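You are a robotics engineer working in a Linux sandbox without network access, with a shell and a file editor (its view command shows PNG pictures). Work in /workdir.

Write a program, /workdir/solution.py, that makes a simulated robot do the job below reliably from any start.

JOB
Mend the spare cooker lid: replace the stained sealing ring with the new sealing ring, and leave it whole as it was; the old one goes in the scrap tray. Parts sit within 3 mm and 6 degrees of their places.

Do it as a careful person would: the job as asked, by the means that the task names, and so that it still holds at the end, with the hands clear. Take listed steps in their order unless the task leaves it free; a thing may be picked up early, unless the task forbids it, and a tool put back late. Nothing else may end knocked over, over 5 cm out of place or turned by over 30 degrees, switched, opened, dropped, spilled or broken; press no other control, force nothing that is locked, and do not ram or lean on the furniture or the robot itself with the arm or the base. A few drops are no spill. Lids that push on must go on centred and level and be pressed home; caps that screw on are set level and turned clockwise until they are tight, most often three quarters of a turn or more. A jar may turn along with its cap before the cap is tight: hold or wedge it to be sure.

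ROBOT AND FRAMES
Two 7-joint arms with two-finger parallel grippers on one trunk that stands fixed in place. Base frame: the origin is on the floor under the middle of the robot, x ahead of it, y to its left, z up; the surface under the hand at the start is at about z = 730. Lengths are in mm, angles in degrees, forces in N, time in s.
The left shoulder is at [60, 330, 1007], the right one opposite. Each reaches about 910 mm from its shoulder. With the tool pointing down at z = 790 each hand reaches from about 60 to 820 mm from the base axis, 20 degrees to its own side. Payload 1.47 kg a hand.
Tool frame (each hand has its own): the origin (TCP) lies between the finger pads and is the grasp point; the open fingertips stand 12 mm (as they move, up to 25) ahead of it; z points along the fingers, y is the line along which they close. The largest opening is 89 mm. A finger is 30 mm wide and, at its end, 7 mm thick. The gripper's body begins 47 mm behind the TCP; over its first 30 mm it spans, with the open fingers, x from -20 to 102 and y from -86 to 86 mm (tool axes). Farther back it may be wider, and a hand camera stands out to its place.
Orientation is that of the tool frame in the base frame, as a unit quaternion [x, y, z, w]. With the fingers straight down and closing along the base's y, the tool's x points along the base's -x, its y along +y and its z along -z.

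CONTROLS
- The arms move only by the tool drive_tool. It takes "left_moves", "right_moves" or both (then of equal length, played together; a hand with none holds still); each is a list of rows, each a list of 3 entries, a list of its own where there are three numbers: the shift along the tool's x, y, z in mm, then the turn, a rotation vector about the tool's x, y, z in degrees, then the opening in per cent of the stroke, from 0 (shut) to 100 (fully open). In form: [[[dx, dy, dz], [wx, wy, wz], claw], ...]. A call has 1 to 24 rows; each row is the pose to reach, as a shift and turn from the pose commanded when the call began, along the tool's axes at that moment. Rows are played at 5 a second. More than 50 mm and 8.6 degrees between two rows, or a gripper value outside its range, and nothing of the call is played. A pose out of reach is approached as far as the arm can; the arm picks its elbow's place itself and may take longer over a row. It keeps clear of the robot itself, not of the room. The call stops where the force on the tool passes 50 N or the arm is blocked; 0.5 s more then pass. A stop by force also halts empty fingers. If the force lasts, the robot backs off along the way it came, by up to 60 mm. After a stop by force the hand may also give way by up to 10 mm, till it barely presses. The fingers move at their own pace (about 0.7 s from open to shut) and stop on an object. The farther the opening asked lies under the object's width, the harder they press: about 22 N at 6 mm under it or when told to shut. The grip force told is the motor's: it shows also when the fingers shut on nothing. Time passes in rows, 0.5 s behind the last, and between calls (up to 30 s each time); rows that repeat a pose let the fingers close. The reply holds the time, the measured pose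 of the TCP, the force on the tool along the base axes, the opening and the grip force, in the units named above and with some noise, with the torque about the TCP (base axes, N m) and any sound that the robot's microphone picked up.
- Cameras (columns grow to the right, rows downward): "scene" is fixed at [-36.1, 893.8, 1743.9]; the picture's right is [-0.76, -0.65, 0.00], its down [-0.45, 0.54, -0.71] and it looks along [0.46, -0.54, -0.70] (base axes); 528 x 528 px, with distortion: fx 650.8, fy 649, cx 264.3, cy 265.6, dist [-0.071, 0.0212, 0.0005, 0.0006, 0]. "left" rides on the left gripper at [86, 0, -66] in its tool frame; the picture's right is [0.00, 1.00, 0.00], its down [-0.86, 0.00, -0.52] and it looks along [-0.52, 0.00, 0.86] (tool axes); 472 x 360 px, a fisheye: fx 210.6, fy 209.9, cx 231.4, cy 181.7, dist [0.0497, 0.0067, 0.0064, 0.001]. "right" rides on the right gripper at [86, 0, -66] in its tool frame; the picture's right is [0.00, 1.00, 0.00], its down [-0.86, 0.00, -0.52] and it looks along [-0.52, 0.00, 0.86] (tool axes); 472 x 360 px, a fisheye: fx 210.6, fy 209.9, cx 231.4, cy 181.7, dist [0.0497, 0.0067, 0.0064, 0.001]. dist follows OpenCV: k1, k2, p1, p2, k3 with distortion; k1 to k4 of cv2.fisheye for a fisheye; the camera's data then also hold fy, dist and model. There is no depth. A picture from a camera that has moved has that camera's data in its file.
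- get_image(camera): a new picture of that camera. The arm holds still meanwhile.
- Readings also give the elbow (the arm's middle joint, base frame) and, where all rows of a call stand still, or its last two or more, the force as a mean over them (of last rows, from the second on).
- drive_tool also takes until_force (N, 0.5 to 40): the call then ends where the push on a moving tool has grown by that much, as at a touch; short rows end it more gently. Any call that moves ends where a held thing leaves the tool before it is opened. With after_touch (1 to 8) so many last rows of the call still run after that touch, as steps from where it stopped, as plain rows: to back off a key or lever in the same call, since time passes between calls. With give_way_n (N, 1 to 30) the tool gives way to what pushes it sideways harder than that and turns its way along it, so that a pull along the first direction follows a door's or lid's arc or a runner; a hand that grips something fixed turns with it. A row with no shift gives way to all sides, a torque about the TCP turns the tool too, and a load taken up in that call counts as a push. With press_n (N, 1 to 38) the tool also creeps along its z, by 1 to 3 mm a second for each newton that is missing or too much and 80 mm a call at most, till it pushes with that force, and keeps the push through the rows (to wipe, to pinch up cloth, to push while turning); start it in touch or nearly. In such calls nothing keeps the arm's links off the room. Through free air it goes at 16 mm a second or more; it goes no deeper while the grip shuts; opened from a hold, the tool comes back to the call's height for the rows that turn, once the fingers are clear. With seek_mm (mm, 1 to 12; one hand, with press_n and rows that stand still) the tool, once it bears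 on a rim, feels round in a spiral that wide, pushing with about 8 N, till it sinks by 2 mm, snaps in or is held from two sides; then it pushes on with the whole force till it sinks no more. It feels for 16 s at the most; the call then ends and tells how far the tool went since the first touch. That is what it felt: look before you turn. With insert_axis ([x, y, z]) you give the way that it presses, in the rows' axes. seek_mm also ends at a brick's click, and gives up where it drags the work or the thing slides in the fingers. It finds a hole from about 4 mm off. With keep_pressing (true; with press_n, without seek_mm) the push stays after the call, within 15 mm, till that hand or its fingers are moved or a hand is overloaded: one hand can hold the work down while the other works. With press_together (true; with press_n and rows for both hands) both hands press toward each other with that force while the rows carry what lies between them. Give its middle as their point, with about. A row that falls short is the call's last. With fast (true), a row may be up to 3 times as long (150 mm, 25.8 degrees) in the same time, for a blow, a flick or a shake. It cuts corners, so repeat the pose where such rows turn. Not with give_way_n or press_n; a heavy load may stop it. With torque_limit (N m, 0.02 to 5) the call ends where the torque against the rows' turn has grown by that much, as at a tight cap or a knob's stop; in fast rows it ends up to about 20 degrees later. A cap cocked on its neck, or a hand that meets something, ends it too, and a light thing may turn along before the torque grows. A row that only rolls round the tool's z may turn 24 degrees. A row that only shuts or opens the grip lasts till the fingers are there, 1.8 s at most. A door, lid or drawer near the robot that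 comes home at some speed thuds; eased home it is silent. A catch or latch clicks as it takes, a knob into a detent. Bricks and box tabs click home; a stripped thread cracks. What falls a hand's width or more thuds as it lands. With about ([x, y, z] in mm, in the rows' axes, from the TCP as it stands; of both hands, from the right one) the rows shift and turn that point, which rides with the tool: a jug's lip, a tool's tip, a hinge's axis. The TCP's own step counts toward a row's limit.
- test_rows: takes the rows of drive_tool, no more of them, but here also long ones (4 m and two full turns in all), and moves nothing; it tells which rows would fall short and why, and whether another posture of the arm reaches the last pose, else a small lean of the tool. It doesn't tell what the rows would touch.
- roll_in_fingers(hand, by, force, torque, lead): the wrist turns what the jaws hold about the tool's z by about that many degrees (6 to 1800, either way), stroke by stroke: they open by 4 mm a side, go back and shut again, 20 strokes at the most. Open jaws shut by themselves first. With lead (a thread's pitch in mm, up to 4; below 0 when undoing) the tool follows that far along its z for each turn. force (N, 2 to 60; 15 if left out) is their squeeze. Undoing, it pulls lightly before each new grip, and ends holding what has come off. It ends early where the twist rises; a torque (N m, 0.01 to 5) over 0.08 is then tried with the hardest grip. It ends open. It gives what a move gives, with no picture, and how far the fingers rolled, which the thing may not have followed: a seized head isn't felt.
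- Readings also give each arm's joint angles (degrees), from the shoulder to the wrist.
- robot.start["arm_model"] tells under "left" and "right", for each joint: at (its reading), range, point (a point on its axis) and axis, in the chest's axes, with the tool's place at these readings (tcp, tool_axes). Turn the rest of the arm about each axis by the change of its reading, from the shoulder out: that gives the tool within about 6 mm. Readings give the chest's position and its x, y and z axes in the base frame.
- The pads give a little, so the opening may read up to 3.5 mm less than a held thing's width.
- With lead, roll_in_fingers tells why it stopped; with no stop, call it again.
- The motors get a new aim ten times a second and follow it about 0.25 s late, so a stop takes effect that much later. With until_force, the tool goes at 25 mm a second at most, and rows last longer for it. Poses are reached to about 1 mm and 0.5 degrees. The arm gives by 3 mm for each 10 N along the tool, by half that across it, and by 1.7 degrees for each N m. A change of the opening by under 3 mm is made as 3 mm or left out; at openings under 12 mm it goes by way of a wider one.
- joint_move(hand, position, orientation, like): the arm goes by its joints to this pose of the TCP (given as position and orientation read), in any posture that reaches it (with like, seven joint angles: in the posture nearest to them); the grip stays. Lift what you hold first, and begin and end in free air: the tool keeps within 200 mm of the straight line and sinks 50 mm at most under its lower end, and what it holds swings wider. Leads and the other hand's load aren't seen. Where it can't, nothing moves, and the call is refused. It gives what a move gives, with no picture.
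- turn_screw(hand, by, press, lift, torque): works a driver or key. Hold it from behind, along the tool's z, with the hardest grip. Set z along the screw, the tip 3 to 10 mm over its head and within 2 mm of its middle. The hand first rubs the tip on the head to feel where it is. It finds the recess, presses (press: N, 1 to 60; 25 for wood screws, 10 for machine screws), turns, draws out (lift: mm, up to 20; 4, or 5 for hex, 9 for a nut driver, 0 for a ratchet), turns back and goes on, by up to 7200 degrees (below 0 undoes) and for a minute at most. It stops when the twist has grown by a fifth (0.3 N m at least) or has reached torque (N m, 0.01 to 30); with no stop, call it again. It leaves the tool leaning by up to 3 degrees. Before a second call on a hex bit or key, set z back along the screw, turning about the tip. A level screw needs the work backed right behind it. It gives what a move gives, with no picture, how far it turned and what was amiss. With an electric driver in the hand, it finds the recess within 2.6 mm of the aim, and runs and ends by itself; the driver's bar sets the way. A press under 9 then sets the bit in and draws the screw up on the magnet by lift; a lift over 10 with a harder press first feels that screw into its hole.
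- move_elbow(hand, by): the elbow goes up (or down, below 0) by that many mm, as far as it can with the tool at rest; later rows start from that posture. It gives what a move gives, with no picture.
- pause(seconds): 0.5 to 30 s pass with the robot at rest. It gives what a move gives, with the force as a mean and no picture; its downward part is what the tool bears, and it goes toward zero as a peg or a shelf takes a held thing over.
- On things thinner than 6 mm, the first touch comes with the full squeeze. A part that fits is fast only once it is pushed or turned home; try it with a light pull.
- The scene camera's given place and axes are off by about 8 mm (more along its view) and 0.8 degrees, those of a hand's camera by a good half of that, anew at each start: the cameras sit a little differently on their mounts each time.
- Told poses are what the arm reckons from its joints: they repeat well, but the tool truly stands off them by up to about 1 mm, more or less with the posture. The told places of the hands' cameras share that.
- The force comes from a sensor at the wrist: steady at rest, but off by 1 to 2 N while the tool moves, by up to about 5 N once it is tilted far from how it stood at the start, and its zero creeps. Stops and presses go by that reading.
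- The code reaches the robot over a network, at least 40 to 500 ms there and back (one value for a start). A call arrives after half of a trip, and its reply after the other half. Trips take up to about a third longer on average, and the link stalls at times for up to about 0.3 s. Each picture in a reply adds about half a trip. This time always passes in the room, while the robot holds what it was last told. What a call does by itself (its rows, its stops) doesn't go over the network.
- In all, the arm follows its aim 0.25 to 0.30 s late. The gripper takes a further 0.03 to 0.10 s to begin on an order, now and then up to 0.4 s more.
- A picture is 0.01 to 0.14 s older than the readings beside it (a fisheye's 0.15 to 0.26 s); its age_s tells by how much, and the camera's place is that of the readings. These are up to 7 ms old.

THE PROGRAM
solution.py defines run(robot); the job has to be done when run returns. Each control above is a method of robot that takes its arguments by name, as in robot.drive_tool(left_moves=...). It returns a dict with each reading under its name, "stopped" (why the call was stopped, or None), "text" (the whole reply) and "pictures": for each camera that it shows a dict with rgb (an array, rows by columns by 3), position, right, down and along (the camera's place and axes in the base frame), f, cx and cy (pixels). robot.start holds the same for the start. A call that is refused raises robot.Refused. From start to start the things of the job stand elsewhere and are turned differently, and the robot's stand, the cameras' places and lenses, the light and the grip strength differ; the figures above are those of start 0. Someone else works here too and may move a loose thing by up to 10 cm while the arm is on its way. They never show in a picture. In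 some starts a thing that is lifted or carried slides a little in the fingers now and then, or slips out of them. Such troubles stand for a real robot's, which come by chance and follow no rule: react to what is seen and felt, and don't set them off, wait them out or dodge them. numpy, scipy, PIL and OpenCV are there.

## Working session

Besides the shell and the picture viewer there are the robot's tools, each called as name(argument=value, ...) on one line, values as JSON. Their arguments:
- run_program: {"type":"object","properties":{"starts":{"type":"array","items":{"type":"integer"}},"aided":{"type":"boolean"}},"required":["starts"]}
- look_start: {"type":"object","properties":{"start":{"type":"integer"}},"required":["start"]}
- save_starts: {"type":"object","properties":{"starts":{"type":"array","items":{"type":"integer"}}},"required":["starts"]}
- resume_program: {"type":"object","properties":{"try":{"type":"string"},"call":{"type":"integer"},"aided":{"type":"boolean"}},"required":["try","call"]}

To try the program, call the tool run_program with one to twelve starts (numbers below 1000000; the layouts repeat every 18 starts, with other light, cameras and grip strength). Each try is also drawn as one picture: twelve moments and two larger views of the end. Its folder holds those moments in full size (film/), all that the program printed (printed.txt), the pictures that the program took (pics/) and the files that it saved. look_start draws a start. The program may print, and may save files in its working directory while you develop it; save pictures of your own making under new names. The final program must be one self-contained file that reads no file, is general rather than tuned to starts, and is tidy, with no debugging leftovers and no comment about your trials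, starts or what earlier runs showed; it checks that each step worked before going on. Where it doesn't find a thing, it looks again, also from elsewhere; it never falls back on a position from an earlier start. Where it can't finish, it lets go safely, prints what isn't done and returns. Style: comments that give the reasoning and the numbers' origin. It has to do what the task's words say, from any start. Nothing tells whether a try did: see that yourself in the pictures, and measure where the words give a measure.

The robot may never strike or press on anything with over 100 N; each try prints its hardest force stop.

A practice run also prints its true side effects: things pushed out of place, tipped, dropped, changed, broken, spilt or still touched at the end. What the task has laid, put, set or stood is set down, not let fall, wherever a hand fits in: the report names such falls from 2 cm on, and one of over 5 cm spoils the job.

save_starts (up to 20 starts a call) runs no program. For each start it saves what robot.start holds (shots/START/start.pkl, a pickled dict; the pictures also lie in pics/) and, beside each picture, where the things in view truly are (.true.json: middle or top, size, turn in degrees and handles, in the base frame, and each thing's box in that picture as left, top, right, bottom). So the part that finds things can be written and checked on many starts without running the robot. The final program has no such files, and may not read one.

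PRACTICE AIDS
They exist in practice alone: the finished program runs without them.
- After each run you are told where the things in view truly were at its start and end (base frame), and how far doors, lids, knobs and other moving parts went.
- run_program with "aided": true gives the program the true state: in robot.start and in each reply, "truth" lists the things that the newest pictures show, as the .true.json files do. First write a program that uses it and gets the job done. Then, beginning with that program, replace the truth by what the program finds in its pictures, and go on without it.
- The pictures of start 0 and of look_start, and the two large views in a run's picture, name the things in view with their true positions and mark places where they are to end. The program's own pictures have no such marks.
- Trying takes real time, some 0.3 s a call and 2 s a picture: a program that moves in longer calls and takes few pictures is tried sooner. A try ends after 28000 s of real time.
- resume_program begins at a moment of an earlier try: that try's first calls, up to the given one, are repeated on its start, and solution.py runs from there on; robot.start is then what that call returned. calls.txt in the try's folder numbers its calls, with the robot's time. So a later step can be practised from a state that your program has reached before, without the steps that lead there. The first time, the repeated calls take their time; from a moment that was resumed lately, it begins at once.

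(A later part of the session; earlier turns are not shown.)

View /tmp/a.png

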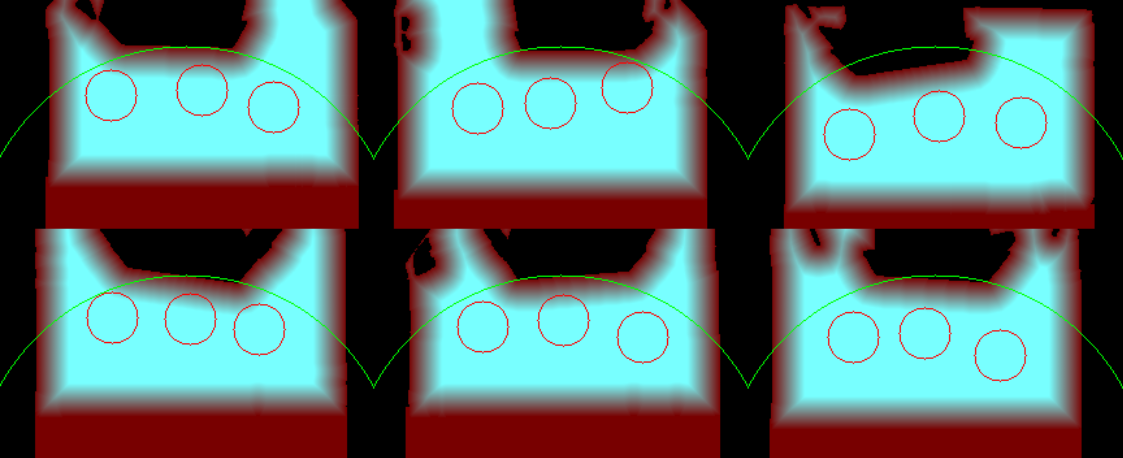

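```bash
cd /workdir && wc -l src/* && cat dev/build.sh && cat src/a_vision.py
```

```text
  483 src/a_vision.py
  162 src/b_arm.py
  152 src/c_bench.py
  732 src/d_job.py
 1529 total
#!/bin/bash
cd /workdir
cat src/*.py > solution.py
for f in "$@"; do cat dev/$f.py >> solution.py; done
python3 -c "import ast;ast.parse(open('solution.py').read())" && wc -l solution.py
"""Mend the spare cooker lid: swap its stained sealing ring for the new one.

The lid lies inside up. Its ring is held down by the liner plate, and the plate by three caps that click onto
pins. So the caps and the plate are parked on the table, the stained ring goes to the scrap tray, and the new
ring, the plate and the caps go on in the order that the card behind the lid shows.

Everything is found with the hand cameras, by fitting the outline of a part to the edges in a picture. A part is
looked at just before it is gripped, in the hand just before it is set, and after it has been let go. Whenever
that look, the grip or the force disagrees with the plan, the part is searched for and the step begins anew.

Lengths are in mm, angles in degrees, forces in N. A pose is a 4 x 4 matrix in the base frame.
"""
import contextlib
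import copy
import itertools
import math

import cv2
import numpy as np
from scipy.spatial.transform import Rotation

# ---------------------------------------------------------------------------------------------------------------
# The parts. Sizes are measured with the hand cameras and the fingertips. Each part's own origin is the middle of
# its underside; that of the lid lies on the table, under its centre pin.
# ---------------------------------------------------------------------------------------------------------------
TITLES = {'lid': 'lid', 'tray': 'scrap tray', 'old': 'stained ring', 'new': 'new ring', 'plate': 'liner plate',
          'black': 'retaining cap', 'vent': 'vent shield', 'orange': 'float valve cap'}
CAPS = {'orange': (8, 16), 'vent': (15, 19), 'black': (13, 20)}  # radius, height
BORE = {'orange': 3.5, 'vent': 7, 'black': 5}  # radius of the hole in a cap's underside
RINGS = ('old', 'new')
VENT, FLOAT = (0, 56), (40, -40)  # where the vent pipe and the float pin stand in the lid
SEATS = {'old': (0, 0, 58), 'new': (0, 0, 58), 'plate': (0, 0, 74),
         'black': (0, 0, 93), 'vent': (*VENT, 77), 'orange': (*FLOAT, 77)}
PIN = {'old': 8, 'new': 8, 'plate': 32, 'black': 13, 'vent': 13, 'orange': 10}  # height of its guide over a seat
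WIDTH = {'old': 12, 'new': 12, 'plate': 34, 'black': 26, 'vent': 30, 'orange': 16}  # where the fingers take it
COLOUR = {'lid': 'metal', 'tray': 'red', 'old': 'brown', 'new': 'blue', 'plate': 'metal',
          'black': 'black', 'vent': 'metal', 'orange': 'orange'}
# Bodies as hollow cylinders: inner radius, outer radius, bottom, top, x, y. The tray's are square.
SOLIDS = {'lid': [(0, 120, 0, 58, 0, 0), (113, 120, 58, 65, 0, 0), (83, 86, 58, 66, 0, 0),
                  (0, 11, 58, 74, 0, 0), (0, 4, 74, 106, 0, 0), (0, 9, 58, 74, *VENT), (0, 6, 74, 90, *VENT),
                  (0, 6, 58, 74, *FLOAT), (0, 3, 74, 87, *FLOAT)],
          'tray': [(0, 114, 0, 4, 0, 0), (110, 114, 4, 20, 0, 0)],
          'plate': [(0, 94, 0, 3, 0, 0), (0, 17, 3, 19, 0, 0)],
          **{name: [(88, 100, 0, 16, 0, 0)] for name in RINGS},
          **{name: [(0, r, 0, h, 0, 0)] for name, (r, h) in CAPS.items()}}
TABLE_Z = 730.0  # the task's "about"; a touch of the lid gives the true height
STROKE = 88.8    # the opening that 100 per cent gives

UP = np.array([0.0, 0.0, 1.0])


class Mishap(Exception):
    """A step did not go as planned; it can be tried again."""


class GiveUp(Exception):
    """The job can't be finished."""


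# ---------------------------------------------------------------------------------------------------------------
# Geometry
# ---------------------------------------------------------------------------------------------------------------
def unit(v):
    return v / (np.linalg.norm(v, axis=-1, keepdims=True) + 1e-12)


def wrap(angle):
    return (angle + 180) % 360 - 180


def turn(vector):
    """Rotation matrix of a rotation vector."""
    return cv2.Rodrigues(np.radians(np.asarray(vector, float)))[0]


def rotvec(matrix):
    return Rotation.from_matrix(matrix).as_rotvec(degrees=True)


def pose(position=(0, 0, 0), axes=np.eye(3)):
    T = np.eye(4)
    T[:3, :3], T[:3, 3] = axes, position
    return T


def inv(T):
    return np.linalg.inv(T)


def apply(T, points):
    """Points moved by a pose, or by each of a stack of poses."""
    shift = T[..., None, :3, 3] if T.ndim > 2 else T[:3, 3]
    return np.asarray(points, float) @ np.swapaxes(T[..., :3, :3], -1, -2) + shift


def nudged(T, step):
    """T shifted by step[:3] and turned about its own origin by step[3:6], both in the base axes."""
    return pose(T[:3, 3] + step[:3], turn(step[3:6]) @ T[:3, :3])


def raised(T, by):
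    return pose(by * UP) @ T


def spun(T, angle):
    """T turned about its own z."""
    return T @ pose(axes=turn(angle * UP))


def apart(A, B):
    return float(np.linalg.norm(A[:3, 3] - B[:3, 3]))


def azimuth(v):
    return math.degrees(math.atan2(v[1], v[0]))


def tilt(T):
    return math.degrees(math.acos(np.clip(T[2, 2], -1, 1)))


def on_side(T):
    return 45 < tilt(T) < 135


def levelled(T, z):
    """T stood upright at height z."""
    swing = unit(np.cross(T[:3, 2], UP)) * tilt(T)
    return pose([*T[:2, 3], z], turn(swing) @ T[:3, :3])


def circle(count):
    a = (np.arange(count) + 0.5) * 2 * np.pi / count
    return np.stack([np.cos(a), np.sin(a), 0 * a], -1)


def box(xs, ys, zs):
    return np.array([[x, y, z] for x in xs for y in ys for z in zs], float)


def fingertip(opening):
    """How far the fingertips stand ahead of the TCP (felt on the table); the linkage swings them forward."""
    return float(np.interp(opening, [0, 20, 40, 60, 89], [24.8, 25.8, 24.5, 21.5, 12.8]))


def middle(name, T):
    return apply(T, SOLIDS[name][0][3] / 2 * UP)


def lumps(name):
    """The part as convex heaps of points, in its own frame."""
    if name == 'tray':
        return [box((-114, 0, 114), (-114, 0, 114), (0, 20))]
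    rim, heaps = circle(36), []
    for inner, outer, low, high, x, y in SOLIDS[name]:
        radii = np.linspace(inner, outer, 2 + (outer - inner) // 14)  # close enough not to miss a pin
        points = np.stack([r * rim + [x, y, z] for r in radii for z in (low, high)], 1)
        pieces = [points[[i - 1, i]] for i in range(36)] if name in RINGS else [points]
        heaps += [piece.reshape(-1, 3) for piece in pieces]
    return heaps


# ---------------------------------------------------------------------------------------------------------------
# Pictures
# ---------------------------------------------------------------------------------------------------------------
# Hues as (log R/G, log G/B) less the table's, and how far they spread. Taking the table's off removes the
# camera's colour cast, and ratios don't change with the light or in a shadow.
HUES = {'table': (0.0, 0.0, 0.12), 'metal': (-0.17, -0.31, 0.17), 'orange': (0.47, 0.40, 0.28),
        'red': (0.68, -0.22, 0.30)}
WOOD = (0.15, 0.29)  # the table's own hue under a neutral light


def ramp(value, zero, one):
    return np.clip((value - zero) / (one - zero), 0, 1)


class View:
    """A picture of a hand camera, with the pose that it was taken from."""

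    def __init__(self, picture, tool, mount, opening):
        self.lens, self.tool, self.camera = picture, tool, tool @ mount
        rgb = picture['rgb'].astype(np.float32)
        self.root = np.sqrt(cv2.GaussianBlur(rgb, (0, 0), 0.6) + 8)  # the root evens out the grain
        soft = np.log(cv2.GaussianBlur(rgb, (0, 0), 0.8) + 3)
        self.light = np.exp(soft.mean(-1))
        self.clear = self.past_fingers(opening)
        hue = np.stack([soft[..., 0] - soft[..., 1], soft[..., 1] - soft[..., 2]], -1)
        seen = hue[(self.clear > 0) & (self.light > 40) & (rgb.max(-1) < 245)]
        wood = np.float32(WOOD)
        for width in (0.14, 0.1, 0.07, 0.07):  # close in on the commonest hue near it
            near = seen[np.linalg.norm(seen - wood, axis=1) < width]
            if len(near) > 500:
                wood = np.median(near, 0)
        self.hue, self.maps = hue - wood, {}

    @property
    def eye(self):
        return self.camera[:3, 3]

    def project(self, points):
        """Pixels of points, by OpenCV's fisheye model."""
        q = (points - self.eye) @ self.camera[:3, :3]
        r = np.hypot(q[..., 0], q[..., 1]) + 1e-9
        a = np.minimum(np.arctan2(r, q[..., 2]), 1.6)
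        lens, k, a2 = self.lens, self.lens['dist'], a * a
        scale = a * (1 + a2 * (k[0] + a2 * (k[1] + a2 * (k[2] + a2 * k[3])))) / r
        return q[..., :2] * scale[..., None] * [lens['f'], lens['fy']] + [lens['cx'], lens['cy']]

    def blot(self, mask, points):
        cv2.fillConvexPoly(mask, cv2.convexHull(np.round(self.project(points)).astype(np.int32)), 0)

    def past_fingers(self, opening):
        """Mask of the pixels that show the room: inside the image circle, past the housing and the fingers."""
        mask = np.zeros(self.light.shape, np.float32)
        cv2.circle(mask, (int(self.lens['cx']), int(self.lens['cy'])), int(1.17 * self.lens['f']), 1, -1)
        mask[:3], mask[-48:], mask[:, :3], mask[:, -3:] = 0, 0, 0, 0
        half, tip = opening / 2, fingertip(opening)
        pad = np.vstack([box((-16, 16), (half - 0.5, half + 8), [tip + 1]),
                         box((-16, 16), (half - 0.5, half + 15), [tip - 40])])
        link = np.vstack([box((-16, 16), (half + 2, half + 22), [tip - 36]),
                          box((-16, 16), (half + 2, half / 2 + 58), [-52])])
        for side in (-1, 1):
            for piece in (pad, link):
                self.blot(mask, apply(self.tool, piece * [1, side, 1]))
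        return mask

    def without(self, things):
        """The view with these things (name: pose) masked out, as they hide what is behind them."""
        view, free = copy.copy(self), np.ones_like(self.clear)
        for name, T in things.items():
            for heap in lumps(name):
                self.blot(free, apply(T, heap))
        view.clear = self.clear * cv2.erode(free, np.ones((5, 5), np.uint8))
        return view

    def in_tool(self):
        """The view in the tool's frame, for a thing in the hand."""
        view = copy.copy(self)
        view.tool, view.camera = pose(), inv(self.tool) @ self.camera
        return view

    def like(self, colour):
        """How well each pixel fits a colour, from 0 to 1."""
        if colour not in self.maps:
            if colour in HUES:
                *hue, width = HUES[colour]
                value = ramp(np.linalg.norm(self.hue - np.float32(hue), axis=-1) / width, 1.33, 0.67)
            elif colour == 'blue':  # by the lack of red alone, which holds where the picture is overexposed
                value = ramp(self.hue[..., 0], -0.26, -0.36)
            elif colour == 'ruby':  # the float pin, from its dark side to its highlight
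                value = ramp(self.hue[..., 0], 0.05, 0.3)
            elif colour == 'black':  # its top is a dark grey; its wall takes the table's hue, at under half the light
                light = self.against(self.clear)
                value = np.maximum(self.like('metal') * ramp(light, 0.95, 0.72), ramp(light, 0.6, 0.45))
            elif colour == 'brown':  # the stained ring has nearly the table's hue, but is darker
                value = ramp(np.linalg.norm(self.hue - np.float32([0.08, 0.03]), axis=-1), 0.27, 0.17)
                value *= 0.4 + 0.6 * ramp(self.against(self.like('table') * self.clear), 0.95, 0.75)
            else:
                value = np.ones_like(self.light)
            self.maps[colour] = value.astype(np.float32)
        return self.maps[colour]

    def against(self, weight):
        """Each pixel's brightness against a weighted mean of its surroundings."""
        small = [cv2.resize(m, None, fx=0.125, fy=0.125, interpolation=cv2.INTER_AREA)
                 for m in (weight * self.light, weight)]
        total, count = (cv2.GaussianBlur(m, (0, 0), 5) for m in small)
        overall = (total.sum() + 1) / (count.sum() + 0.01)
        return self.light / cv2.resize((total + 0.01 * overall) / (count + 0.01), self.light.shape[::-1])

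    @staticmethod
    def sample(image, pixels):
        flat = pixels.reshape(-1, 2).astype(np.float32)
        rows = np.resize(flat, (len(flat) // 512 + 1, 512, 2))  # remap wants a map of picture size
        values = cv2.remap(image, rows, None, cv2.INTER_LINEAR).reshape(-1, *image.shape[2:])
        return values[:len(flat)].reshape(pixels.shape[:-1] + image.shape[2:])

    def match(self, T, curve, reach):
        """For each visible point of a curve, the best edge within reach (pixels) across it.

        Returns the points, the normals and the edges' places in the picture, and the trust in each edge."""
        points, along, outward, cue = curve
        here, ahead, beside = self.project(apply(T, [points, points + 0.1 * along, points + 0.1 * outward]))
        normal = unit((ahead - here)[:, ::-1] * [1, -1])
        normal *= np.sign(((beside - here) * normal).sum(1))[:, None]
        visible = self.sample(self.clear, here[:, None] + normal[:, None] * [[-1.5], [1.5]]).min(1) > 0.99
        points, here, normal = points[visible], here[visible], normal[visible]
        steps = np.arange(-reach - 2, reach + 2.1, 0.5)
        line = here[:, None] + steps[:, None] * normal[:, None]
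        colour = self.sample(self.root, line)
        if cue == 'groove':  # a dark line: darker than both its sides
            grey = colour.sum(-1)
            left, right = grey[:, :-6], grey[:, 6:]
            strength = np.minimum(left, right) / 4 + (left + right) / 8 - grey[:, 3:-3] / 2
            suits = np.ones_like(strength)
        else:  # a step, the better for having the part's colour inside and another outside
            strength = np.linalg.norm(colour[:, 4:-2] - colour[:, 2:-4], axis=-1)
            alike = self.sample(self.like(cue), line)
            suits = (0.15 + 0.85 * alike[:, :-6]) * (1 - 0.7 * alike[:, 6:] * (cue != 'any'))
        inner, offsets = strength[:, 1:-1], steps[4:-4]
        peak = (inner >= strength[:, :-2]) & (inner > strength[:, 2:]) & (inner > 0.22)  # over the grain
        merit = peak * np.minimum(inner, 2) * suits[:, 1:-1] / (1 + (offsets / reach) ** 2)
        merit *= self.sample(self.clear, line[:, 4:-4]) > 0.99
        rows, best = np.arange(len(points)), merit.argmax(1)
        a, b, c = (strength[rows, best + i] for i in range(3))
        offset = offsets[best] + np.clip(0.25 * (c - a) / (np.abs(2 * b - a - c) + 1e-6), -0.25, 0.25)
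        return points, normal, here + normal * offset[:, None], np.minimum(merit[rows, best] / 0.4, 1)


# ---------------------------------------------------------------------------------------------------------------
# Outlines, and fitting them. A curve is: points, their tangents, their outward directions, and a cue (the colour
# inside it). An outline is a function that gives a part's curves as seen from an eye, all in the part's frame.
# ---------------------------------------------------------------------------------------------------------------
def hoop(r, z, count, cue, centre=(0, 0)):
    radial = circle(count)
    return r * radial + [*centre, z], np.cross(UP, radial), radial, cue


def silhouette(eye, profile, count, cue, sides=0, corners=None):
    """The contour of a turned body with a convex profile of (radius, height) corners."""
    profile, radial, pieces = np.array(profile, float), circle(count), []
    normals = unit((np.roll(profile, -1, 0) - profile)[:, ::-1] * [1, -1])
    for i, (r, z) in enumerate(profile):  # a corner is on the contour where just one of its faces looks at the eye
        if r > 0 and (corners is None or i in corners):
            points = r * radial + z * UP
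            a, b = (n[0] * radial + n[1] * UP for n in (normals[i - 1], normals[i]))
            on = ((eye - points) * a).sum(1) * ((eye - points) * b).sum(1) < 0
            pieces.append((points[on], np.cross(UP, radial)[on], (a + b)[on]))
    r, distance = profile[:, 0].max(), math.hypot(*eye[:2])
    if sides and distance > 2.5 * r:  # the two straight flanks
        z = np.linspace(*profile[profile[:, 0] == r, 1], sides + 2)[1:-1, None]
        for sign in (-1, 1):
            a = math.atan2(eye[1], eye[0]) + sign * math.acos(r / distance)
            out = np.tile([math.cos(a), math.sin(a), 0], (sides, 1))
            pieces.append((r * out + z * UP, np.tile(UP, (sides, 1)), out))
    return (*map(np.vstack, zip(*pieces)), cue)


def plate_holes(eye):
    return [hoop(7.1, 3, 24, 'any', VENT), hoop(4.3, 3, 16, 'any', FLOAT)]


def outline(name):
    def cap(eye):
        r, h = CAPS[name]
        # The wall shows 0.2 inside the width that the fingers feel, and the top is rounded off.
        profile = [(0, 0), (r - 0.2, 0), (r - 0.2, h - 2), (r - 0.8, h - 0.6), (r - 2.2, h), (0, h)]
        curves = [silhouette(eye, profile, 40, 'any' if name == 'vent' else COLOUR[name], sides=5)]
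        if name == 'vent' and not 0 < eye[2] < h:  # it mirrors what is around it; the rim of an end shows better
            points, along, out, _ = hoop(r - 1.7, h, 40, 'any') if eye[2] > 0 else hoop(r - 0.3, 0, 40, 'any')
            near = ((eye - points) * out).sum(1) > 0
            curves.append((points[near], along[near], out[near], 'any'))
        return curves

    def ring(eye):
        return [silhouette(eye, [(88, 0), (100, 0), (100, 16), (88, 16)], 120, COLOUR[name]),
                hoop(94, 16, 120, 'groove')]

    def plate(eye):
        return [silhouette(eye, [(0, 0), (94.2, 0), (94.2, 3), (0, 3)], 120, 'metal'), hoop(5, 19, 16, 'any')]

    def tray(eye):
        pieces, t = [], np.linspace(-95, 95, 25)[:, None]
        for out in ([1, 0, 0], [0, 1, 0], [-1, 0, 0], [0, -1, 0]):
            along, z = np.cross(UP, out), 1 if eye @ out > 113.5 else 19
            pieces.append((113.5 * np.array(out) + t * along + z * UP, along + 0 * t, out + 0 * t))
        return [(*map(np.vstack, zip(*pieces)), 'red')]

    def lid(eye):
        points, along, out, cue = hoop(120.2, 65, 160, 'metal')
        top = ((eye - points) * out).sum(1) < 15  # elsewhere the outer wall shows below the rim
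        return [(points[top], along[top], out[top], cue)]

    return cap if name in CAPS else ring if name in RINGS else {'plate': plate, 'tray': tray, 'lid': lid}[name]


def float_ball(eye):
    """The red ball that tops the float pin, in the lid's frame; its lower side merges with the stem."""
    centre = np.array([*FLOAT, 84.0])
    sight = unit(centre - eye)
    across = unit(np.cross(sight, UP + [0, 1e-3, 0]))
    out = circle(20)[:, :2] @ [across, np.cross(across, sight)]
    out = out[out[:, 2] > -0.25]
    return [(centre + 3.1 * out, np.cross(sight, out), out, 'ruby')]


def vent_bore(eye):
    return [hoop(2, 90, 14, 'any', VENT)]


PIN_MARKS = {'orange': float_ball, 'vent': vent_bore}


def whole_plate(eye):
    return outline('plate')(eye) + plate_holes(eye)


def ring_top(name):
    """A ring in the lid: the wall and the rim hide its lower edges."""
    return lambda eye: [hoop(94, 16, 120, 'groove'),
                        silhouette(eye, [(88, 0), (100, 0), (100, 16), (88, 16)], 120, COLOUR[name], corners=(2, 3))]


def placed(shape, at):
    """An outline moved to a place in another part's frame."""
    return lambda eye: [(points + at, *rest) for points, *rest in shape(eye - np.array(at))]


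def joined(*shapes):
    return lambda eye: [curve for shape in shapes for curve in shape(eye)]


def edges(views, shape, T, reach):
    return [[np.concatenate(column) for column in
             zip(*(view.match(T, curve, reach) for curve in shape(apply(inv(T), view.eye))))] for view in views]


def misses(views, found, T):
    """How far the outline at T lies off the edges found for it, in pixels."""
    return np.concatenate([((view.project(apply(T, points)) - edge) * normal).sum(1)
                           for view, (points, normal, edge, _) in zip(views, found)])


def share(views, shape, T, least=0.12):
    """The share of the visible outline that has an edge within 0.9 pixels.

    Where less than the least part of the outline is in view, the rest of that part counts as not found."""
    found = edges(views, shape, T, 1.5)
    trust = np.concatenate([f[3] for f in found])
    whole = sum(len(curve[0]) for view in views for curve in shape(apply(inv(T), view.eye)))
    return float(np.sum(trust * (np.abs(misses(views, found, T)) < 0.9)) / max(len(trust), least * whole, 8))


def fit(views, shape, T, spread, reach=6, remount=False):
    """The pose near T at which an outline lies on the edges in the views.

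    spread tells how far T may be off (shifts, then turns; 0 holds it). Edges are sought within a reach that
    shrinks from round to round, and those that disagree with the rest lose their weight. With remount, the
    views' camera is moved on its mount as well; the task gives about 4 mm and 0.5 degrees for that."""
    spread = np.array([*spread, *([4, 4, 4, 0.6, 0.6, 0.6] if remount else [])], float)
    free, x = np.flatnonzero(spread), np.zeros(len(spread))
    cameras = [view.camera for view in views]

    def state(x):
        if remount:
            for view, camera in zip(views, cameras):
                view.camera = camera @ nudged(pose(), x[6:])
        return nudged(T, x)

    for reach in [r for r in (24, 16, 12, 9, 6, 4, 3, 2, 1.5, 1.5) if r <= reach]:
        found = edges(views, shape, state(x), reach)
        trust = np.concatenate([f[3] for f in found])
        miss = misses(views, found, state(x))
        slopes = np.stack([misses(views, found, state(x + 0.01 * np.eye(len(x))[i])) - miss for i in free], 1) * 100
        step = np.zeros(len(free))
        for scale in (1.0, 0.7, 0.5, 0.4):
            weight = trust / (1 + ((miss + slopes @ step) / (scale * reach)) ** 2) ** 2
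            step = -np.linalg.solve(slopes.T @ (slopes * weight[:, None]) + np.diag(spread[free] ** -2),
                                    slopes.T @ (weight * miss) + x[free] / spread[free] ** 2)
        x[free] += step
    return state(x)


def best_spin(views, shape, T, angles):
    """T turned about its axis by whichever of the angles puts most of the outline on edges."""
    return max((spun(T, angle) for angle in angles), key=lambda S: share(views, shape, S))


def best_fit(views, shape, starts, spread, reaches, least=0.12):
    """The best of the fits from several starts, and its share."""
    fits = [fit(views, shape, T, spread, reach) for T in starts for reach in reaches]
    return max(((T, share(views, shape, T, least)) for T in fits), key=lambda found: found[1])


def hollowness(views, name, T):
    """How much darker the middle of a cap's underside is than the rest of it, in the views that face it."""
    darker = []
    for view in views:
        if unit(view.eye - T[:3, 3]) @ T[:3, 2] < -0.4:
            bore, face = (view.sample(view.light, view.project(apply(T, r * circle(12))))
                          for r in (0.5 * BORE[name], (BORE[name] + CAPS[name][0]) / 2))
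            darker.append(1 - (np.median(bore) + 1) / (np.median(face) + 1))
    return np.mean(darker) if darker else 0.0
```

```bash
cd /workdir && cat src/b_arm.py
```

```text
# ---------------------------------------------------------------------------------------------------------------
# The arms
# ---------------------------------------------------------------------------------------------------------------
FLIP = np.diag([1.0, -1.0, -1.0])  # fingers down, the camera's side toward +x


def aimed(heading, lean=0.0):
    """Tool axes with the camera's side toward heading; lean tips the fingers toward that side."""
    return turn(heading * UP) @ turn([0, -lean, 0]) @ FLIP


def backed(T, by):
    return T @ pose([0, 0, -by])


def leans_far(T):
    return T[..., 2, 2] > -math.cos(math.radians(50))


def hand_points(opening):
    """Points on the fingers (thicker behind the tip), the body and the wrist, in the tool's frame."""
    half, tip, xs = opening / 2, fingertip(opening), np.linspace(-15, 15, 5)
    finger = np.vstack([box(xs, (half, half + 7), tip - np.array([0, 6, 12])),
                        box(xs, (half, half + 12), tip - np.array([18, 27])),
                        box(xs[::2], (half, half + 22), tip - np.array([37, 50]))])
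    body = np.vstack([box(np.linspace(-20, 102, 7), np.linspace(-86, 86, 9), [-47]),
                      box((-45, 0, 45), (-60, 0, 60), (-100, -160)), box((-70, 0, 70), (-65, 0, 65), [-247])])
    return np.vstack([finger, finger * [1, -1, 1], body])


class Arm:
    def __init__(self, robot, side):
        self.robot, self.side, self.reading = robot, side, robot.start
        self.sign = 1 if side == 'left' else -1
        self.shoulder = np.array(robot.start['chest position'], float) + [60, 330 * self.sign, 0]
        self.aim, self.opening = self.tool, STROKE
        picture = robot.start['pictures'][side]
        left, _, right = np.linalg.svd(np.array([picture['right'], picture['down'], picture['along']], float).T)
        self.mount = inv(self.tool) @ pose(picture['position'], left @ right)  # the camera in the tool's frame
        self.first_view = View(picture, self.tool, self.mount, self.width)
        # Out of the other arm's way: on its own side, and higher than the other's wrist ever gets.
        self.rest = pose(self.shoulder + [290, 0, 210], aimed(-15 * self.sign))

    @property
    def tool(self):
        quaternion = self.reading[self.side + '_orientation']
        return pose(self.reading[self.side + '_position'], Rotation.from_quat(quaternion).as_matrix())

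    @property
    def width(self):
        return self.reading[self.side + '_gripper_width']

    @property
    def force(self):
        return np.array(self.reading[self.side + '_wrist_force'], float)

    def bearing(self, T):
        return np.degrees(np.arctan2(T[..., 1, 3] - self.shoulder[1], T[..., 0, 3] - self.shoulder[0]))

    def twist(self, T):
        """How far the camera's side is turned from straight out: about the last joint's angle."""
        return wrap(np.degrees(np.arctan2(T[..., 0, 1], -T[..., 1, 1])) - self.bearing(T))

    def stretch(self, T):
        """Distance from shoulder to wrist; by the arm model that is 247 behind the TCP and 76 aside, 649 at most."""
        wrist = T[..., :3, 3] - 247 * T[..., :3, 2] - self.shoulder
        along = (wrist * T[..., :3, 2]).sum(-1)
        return np.hypot(np.sqrt((wrist * wrist).sum(-1) - along ** 2) - 76, along)

    def strain(self, T):
        """Cost of tool poses. Far out, close in or twisted far, the elbow swings aside, where a wall may stand."""
        stretch, twist = self.stretch(T), np.abs(self.twist(T))
        out = np.linalg.norm(T[..., :2, 3] - 247 * T[..., :2, 2] - self.shoulder[:2], axis=-1)
        cost = (twist / 100) ** 2 + 4 * ramp(stretch, 600, 630) ** 2 + 4 * ramp(out, 320, 180) ** 2
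        # Leaning far out would line the hand up with the forearm, where the wrist locks. Leaning sideways swings
        # the elbow the other way, so the fingers must point to the arm's own side.
        awkward = leans_far(T) & (self.sign * self.twist(T) < 65)
        return np.where((stretch > 630) | (twist > 120) | (out < 170) | awkward, np.inf, cost)

    def reachable(self, T, point, limit):
        """T leant outward about a point, as far as it takes to bring the stretch under the limit."""
        across = turn(self.bearing(pose(point)) * UP) @ [0, -1, 0]
        leant = [pose(point, turn(lean * across)) @ pose(-point) @ T for lean in range(0, 46, 2)]
        return next((S for S in leant if self.stretch(S) < limit), leant[-1])

    def line(self, start, end, step):
        """Poses from start to end, step apart at most; the hand turns the way that keeps its twist small."""
        ends = []
        for T in (start, end):
            heading = self.bearing(T) + self.twist(T)
            ends.append(np.array([*T[:3, 3], *rotvec(turn(-heading * UP) @ T[:3, :3] @ FLIP), heading]))
        change = ends[1] - ends[0]
        degrees = np.linalg.norm(change[3:6]) + abs(change[6])
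        count = max(1, math.ceil(np.linalg.norm(change[:3]) / step), math.ceil(degrees / min(7.5, step / 4 + 1)))
        states = [ends[0] + change * (i + 1) / count for i in range(count)]
        return [pose(s[:3], turn(s[6] * UP) @ turn(s[3:6]) @ FLIP) for s in states]

    def call(self, control, **arguments):
        try:
            self.reading = getattr(self.robot, control)(**arguments)
        except self.robot.Refused as refusal:
            raise Mishap(f'refused: {refusal}') from refusal
        return self.reading['stopped']

    def play(self, poses, **options):
        """Drive through poses. Returns why the robot stopped short, or None."""
        for i in range(0, len(poses), 24):
            batch = poses[i:i + 24]
            steps = [inv(self.aim) @ T for T in batch]
            rows = [[s[:3, 3].tolist(), rotvec(s[:3, :3]).tolist(), 100 * self.opening / STROKE] for s in steps]
            stopped = self.call('drive_tool', **{self.side + '_moves': rows}, **options)
            off = np.r_[self.tool[:3, 3] - batch[-1][:3, 3], rotvec(self.tool[:3, :3] @ batch[-1][:3, :3].T)]
            astray = np.abs(off).max()
            if astray > 5 and not stopped and 'out of reach' in self.reading['text']:
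                stopped = 'the arm fell short'
            # Rows count from the pose last commanded; a part of the reading keeps that reckoning from drifting.
            self.aim = self.tool if stopped or astray > 2 else nudged(batch[-1], 0.3 * off)
            if stopped:
                return stopped
        return None

    def go(self, *goals, step=20.0):
        """Move through free air, and come to rest."""
        poses = []
        for goal in goals:
            poses += self.line(poses[-1] if poses else self.aim, goal, step)
        stopped = self.play(poses + poses[-1:])
        if stopped or np.linalg.norm(self.force) > 9:  # the reading is off by 5 at most
            raise Mishap(stopped or 'the hand met something')

    def feel(self, goal, force, step):
        """Move until the push has grown by force. True at a touch. A stop takes 0.25 s: short steps are gentle."""
        rows = self.line(self.aim, goal, step)
        return self.play(rows + rows[-1:], until_force=force) is not None

    def push(self, force):
        """Press down on what is touched. The arm yields by 0.7 mm a newton, and by 0.29 of that outward."""
        inward = unit((self.shoulder - self.aim[:3, 3]) * [1, 1, 0])
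        self.feel(pose(25 * (0.29 * inward - UP)) @ self.aim, force, 1.15)

    def seek(self):
        """Feel round for a hole, with less force than it takes to shift the lid."""
        self.play([self.aim] * 2, press_n=7, seek_mm=4, insert_axis=(-self.aim[2, :3]).tolist())

    def jaws(self, opening):
        self.opening = min(opening, STROKE)
        self.play([self.aim] * 2)

    def look(self):
        return View(self.robot.get_image(camera=self.side)['pictures'][self.side], self.tool, self.mount, self.width)

    def unwind(self):
        """Go to rest by the joints, so that the elbow is up and the last joint in the middle of its range."""
        try:
            self.call('joint_move', hand=self.side, position=self.rest[:3, 3].tolist(),
                      orientation=Rotation.from_matrix(self.rest[:3, :3]).as_quat().tolist(),
                      like=[0, -28, 0, 101, 0, 107, -14])  # by the arm model, the posture with the elbow on top
            self.aim = self.tool
        except Mishap:
            self.go(self.rest)
```

```bash
cd /workdir && cat src/c_bench.py
```

```text
# ---------------------------------------------------------------------------------------------------------------
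# What is known about the table and the things on it
# ---------------------------------------------------------------------------------------------------------------
def ground(cell):
    """A grid over all that the arms can reach, as points at height 0."""
    x, y = np.meshgrid(np.arange(120.0, 1000, cell), np.arange(-720.0, 720, cell), indexing='ij')
    return np.stack([x, y, 0 * x], -1)


CELL = 5.0
GROUND = ground(CELL)


def lookup(chart, points):
    cells = np.round((points[..., :2] - GROUND[0, 0, :2]) / CELL).astype(int)
    return chart[np.clip(cells[..., 0], 0, chart.shape[0] - 1), np.clip(cells[..., 1], 0, chart.shape[1] - 1)]


def room_in(mask):
    """Each cell's distance to the nearest cell outside the mask."""
    return cv2.distanceTransform(mask.astype(np.uint8), cv2.DIST_L2, 5) * CELL


class Bench:
    def __init__(self):
        self.table = TABLE_Z
        self.loose = {}      # name: pose, of the lid and of all that is not on it
        self.seated = {'old', 'plate', 'black', 'vent', 'orange'}
        self.blocked = []    # pose and radius of places where a part, in being parked, met something
        # Each cell's distance to the table's edge or a foreign thing. Till that is mapped, the bound is the task's
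        # reach of 820: past it stand the card and a table with lids of its own.
        self.room = 835 - np.linalg.norm(GROUND, axis=-1)
        self.headroom = np.full(GROUND.shape[:2], 999.0)  # and to what may be tall: the card, a wall, the next table

    def seat(self, name):
        return self.loose['lid'] @ pose(SEATS[name])

    def remove(self, name):
        self.seated.discard(name)
        self.loose.pop(name, None)

    def things(self, but=()):
        known = {**self.loose, **{name: self.seat(name) for name in self.seated if 'lid' in self.loose}}
        return {name: T for name, T in known.items() if name not in but}

    def lid_outline(self):
        """The rim gives the lid's middle; the caps, or else their bare pins, give its turn as well."""
        shapes = [outline('lid'), placed(outline('orange'), SEATS['orange']) if 'orange' in self.seated else float_ball]
        if 'black' in self.seated:
            shapes.append(placed(outline('black'), SEATS['black']))
        if 'vent' not in self.seated:
            shapes.append(vent_bore)
        return joined(*shapes)

    def distance(self, points, but=()):
        """From each point to the nearest known body; below 0 inside one."""
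        nearest = points[..., 2] - self.table
        for name, T in self.things(but).items():
            p = apply(inv(T), points)
            for inner, outer, low, high, x, y in SOLIDS[name]:
                r = np.abs(p[..., :2]).max(-1) if name == 'tray' else np.hypot(p[..., 0] - x, p[..., 1] - y)
                side = np.maximum(inner - r, r - outer) if inner else r - outer
                over = np.maximum(low - p[..., 2], p[..., 2] - high)
                outside = np.hypot(np.maximum(side, 0), np.maximum(over, 0))
                nearest = np.minimum(nearest, outside + np.minimum(np.maximum(side, over), 0))
        return nearest

    def footprints(self, but=()):
        mask = np.zeros(GROUND.shape[:2], np.uint8)
        for name, T in self.things(but).items():
            cells = (apply(T, np.vstack(lumps(name)))[:, :2] - GROUND[0, 0, :2]) / CELL
            cv2.fillConvexPoly(mask, cv2.convexHull(np.round(cells[:, ::-1]).astype(np.int32)), 1)
        return mask > 0

    def chart(self, views):
        """Map the table: the views vote on each cell, as far as the known things don't hide it."""
        points, bare, other = GROUND + self.table * UP, 0, 0
        for view in views:
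            view = view.without(self.things())
            pixels = view.project(points)
            steep = unit(view.eye - points)[..., 2]
            weight = view.sample(view.clear, pixels) * steep ** 2 * (steep > 0.35)
            wood = view.sample(view.like('table'), pixels)
            bare, other = bare + weight * wood, other + weight * (1 - wood)
        speck = np.ones((3, 3), np.uint8)
        top = cv2.morphologyEx(((bare > other) | self.footprints()).astype(np.uint8), cv2.MORPH_OPEN, speck)
        labels = cv2.connectedComponents(top)[1]
        cells = np.argwhere(labels == lookup(labels, self.loose['lid'][:3, 3]))
        hull = cv2.fillConvexPoly(np.zeros_like(top), cv2.convexHull(cells[:, ::-1].astype(np.int32)), 1) > 0
        # Right beside the known things the votes are mixed by their rims and by the lid's stand.
        foreign = (other > bare) & (room_in(~self.footprints()) > 25)
        foreign = cv2.morphologyEx(foreign.astype(np.uint8), cv2.MORPH_OPEN, speck) > 0
        self.room = room_in(hull & ~foreign)
        gap = np.maximum.accumulate(hull[::-1])[::-1] & (GROUND[..., 0] < GROUND[hull][:, 0].min() + 40)
        self.headroom = room_in((self.room > 0) | gap)  # between the robot and the table nothing stands

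    def parking_costs(self, name, taken=()):
        """For each cell: a part is best near the lid, clear of the rest, and well off the edge, as caps can roll."""
        radius = SOLIDS[name][0][1]
        edge, beside = self.room - radius, room_in(~self.footprints(but=[name])) - radius
        for T, other in (*taken, *self.blocked):
            beside = np.minimum(beside, np.linalg.norm(GROUND[..., :2] - T[:2, 3], axis=-1) - other - radius)
        way = np.linalg.norm(GROUND[..., :2] - self.loose['lid'][:2, 3], axis=-1)
        # The hand's body stands out by 102 and must pass beside the lid; a finger needs 25 beside a cap.
        wanted = (110, 55, 205) if name in CAPS else (40, 30, 0)
        cost = way / 100 + 2 * ramp(edge, wanted[0], 0) ** 2 + 6 * ramp(beside, wanted[1], 0) ** 2
        return np.where((edge > 8) & (beside > 8) & (way > wanted[2]), cost, np.inf)

    def free_spot(self, name, arm, taken=()):
        """The best place to park a part, turned like the lid."""
        tools = np.tile(pose(axes=FLIP), (*GROUND.shape[:2], 1, 1))
        tools[..., :3, 3] = GROUND + (self.table + 30) * UP
        cost = self.parking_costs(name, taken) + arm.strain(tools) - (arm.twist(tools) / 100) ** 2
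        if not np.isfinite(cost.min()):
            raise GiveUp(f'there is no room on the table for the {TITLES[name]}')
        return pose(GROUND.reshape(-1, 3)[cost.argmin()] + self.table * UP, self.loose['lid'][:3, :3])

    def blobs(self, name, view, level):
        """Places on a level over the table where the view has the thing's colour in its form, the best first."""
        cell, (_, radius, _, top, _, _) = (2.5 if name in CAPS else 6.0), SOLIDS[name][0]
        points = ground(cell) + (self.table + level) * UP
        pixels = view.project(points + (top / 2 if name in CAPS else top) * UP)
        seen = (view.sample(view.clear, pixels) * (unit(view.eye - points)[..., 2] > 0.45)).astype(np.float32)
        alike = view.sample(view.like(COLOUR[name]), pixels) * seen
        span = np.arange(-int((radius + 32) / cell), int((radius + 32) / cell) + 1) * cell
        r = np.hypot(*np.meshgrid(span, span))
        if name in CAPS:
            inside, around = r < 0.8 * radius, (r > radius + 9) & (r < radius + 16)
        elif name in RINGS:
            inside, around = np.abs(r - 94) < 7, np.abs(np.abs(r - 94) - 22) < 7
        else:
            inside, around = r < radius - 4, (r > radius + 10) & (r < radius + 30)
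        own, own_seen, rest, rest_seen = (cv2.filter2D(image, -1, (kernel / kernel.sum()).astype(np.float32))
                                          for kernel in (inside, around) for image in (alike, seen))
        score = (own / (own_seen + 0.1) - rest / (rest_seen + 0.01)) * (lookup(self.room, points) > 15)
        found = []
        while len(found) < (4 if name in CAPS else 2) and score.max() > 0.15:
            found.append(points.reshape(-1, 3)[score.argmax()])
            score[np.linalg.norm(points - found[-1], axis=-1) < max(16, radius / 2)] = 0
        return found

    def guesses(self, name, view):
        """Places where a thing may stand, going by its colour; a big part may also lie on or against the lid."""
        if name not in SEATS:
            return self.blobs(name, view, 0)
        if name in CAPS:
            found = self.blobs(name, view.without(self.things(but=['tray'])), 0)
        else:
            found = [guess for level in (0, 35, 70) for guess in self.blobs(name, view, level)]
        return found + [self.seat(name)[:3, 3]]
```

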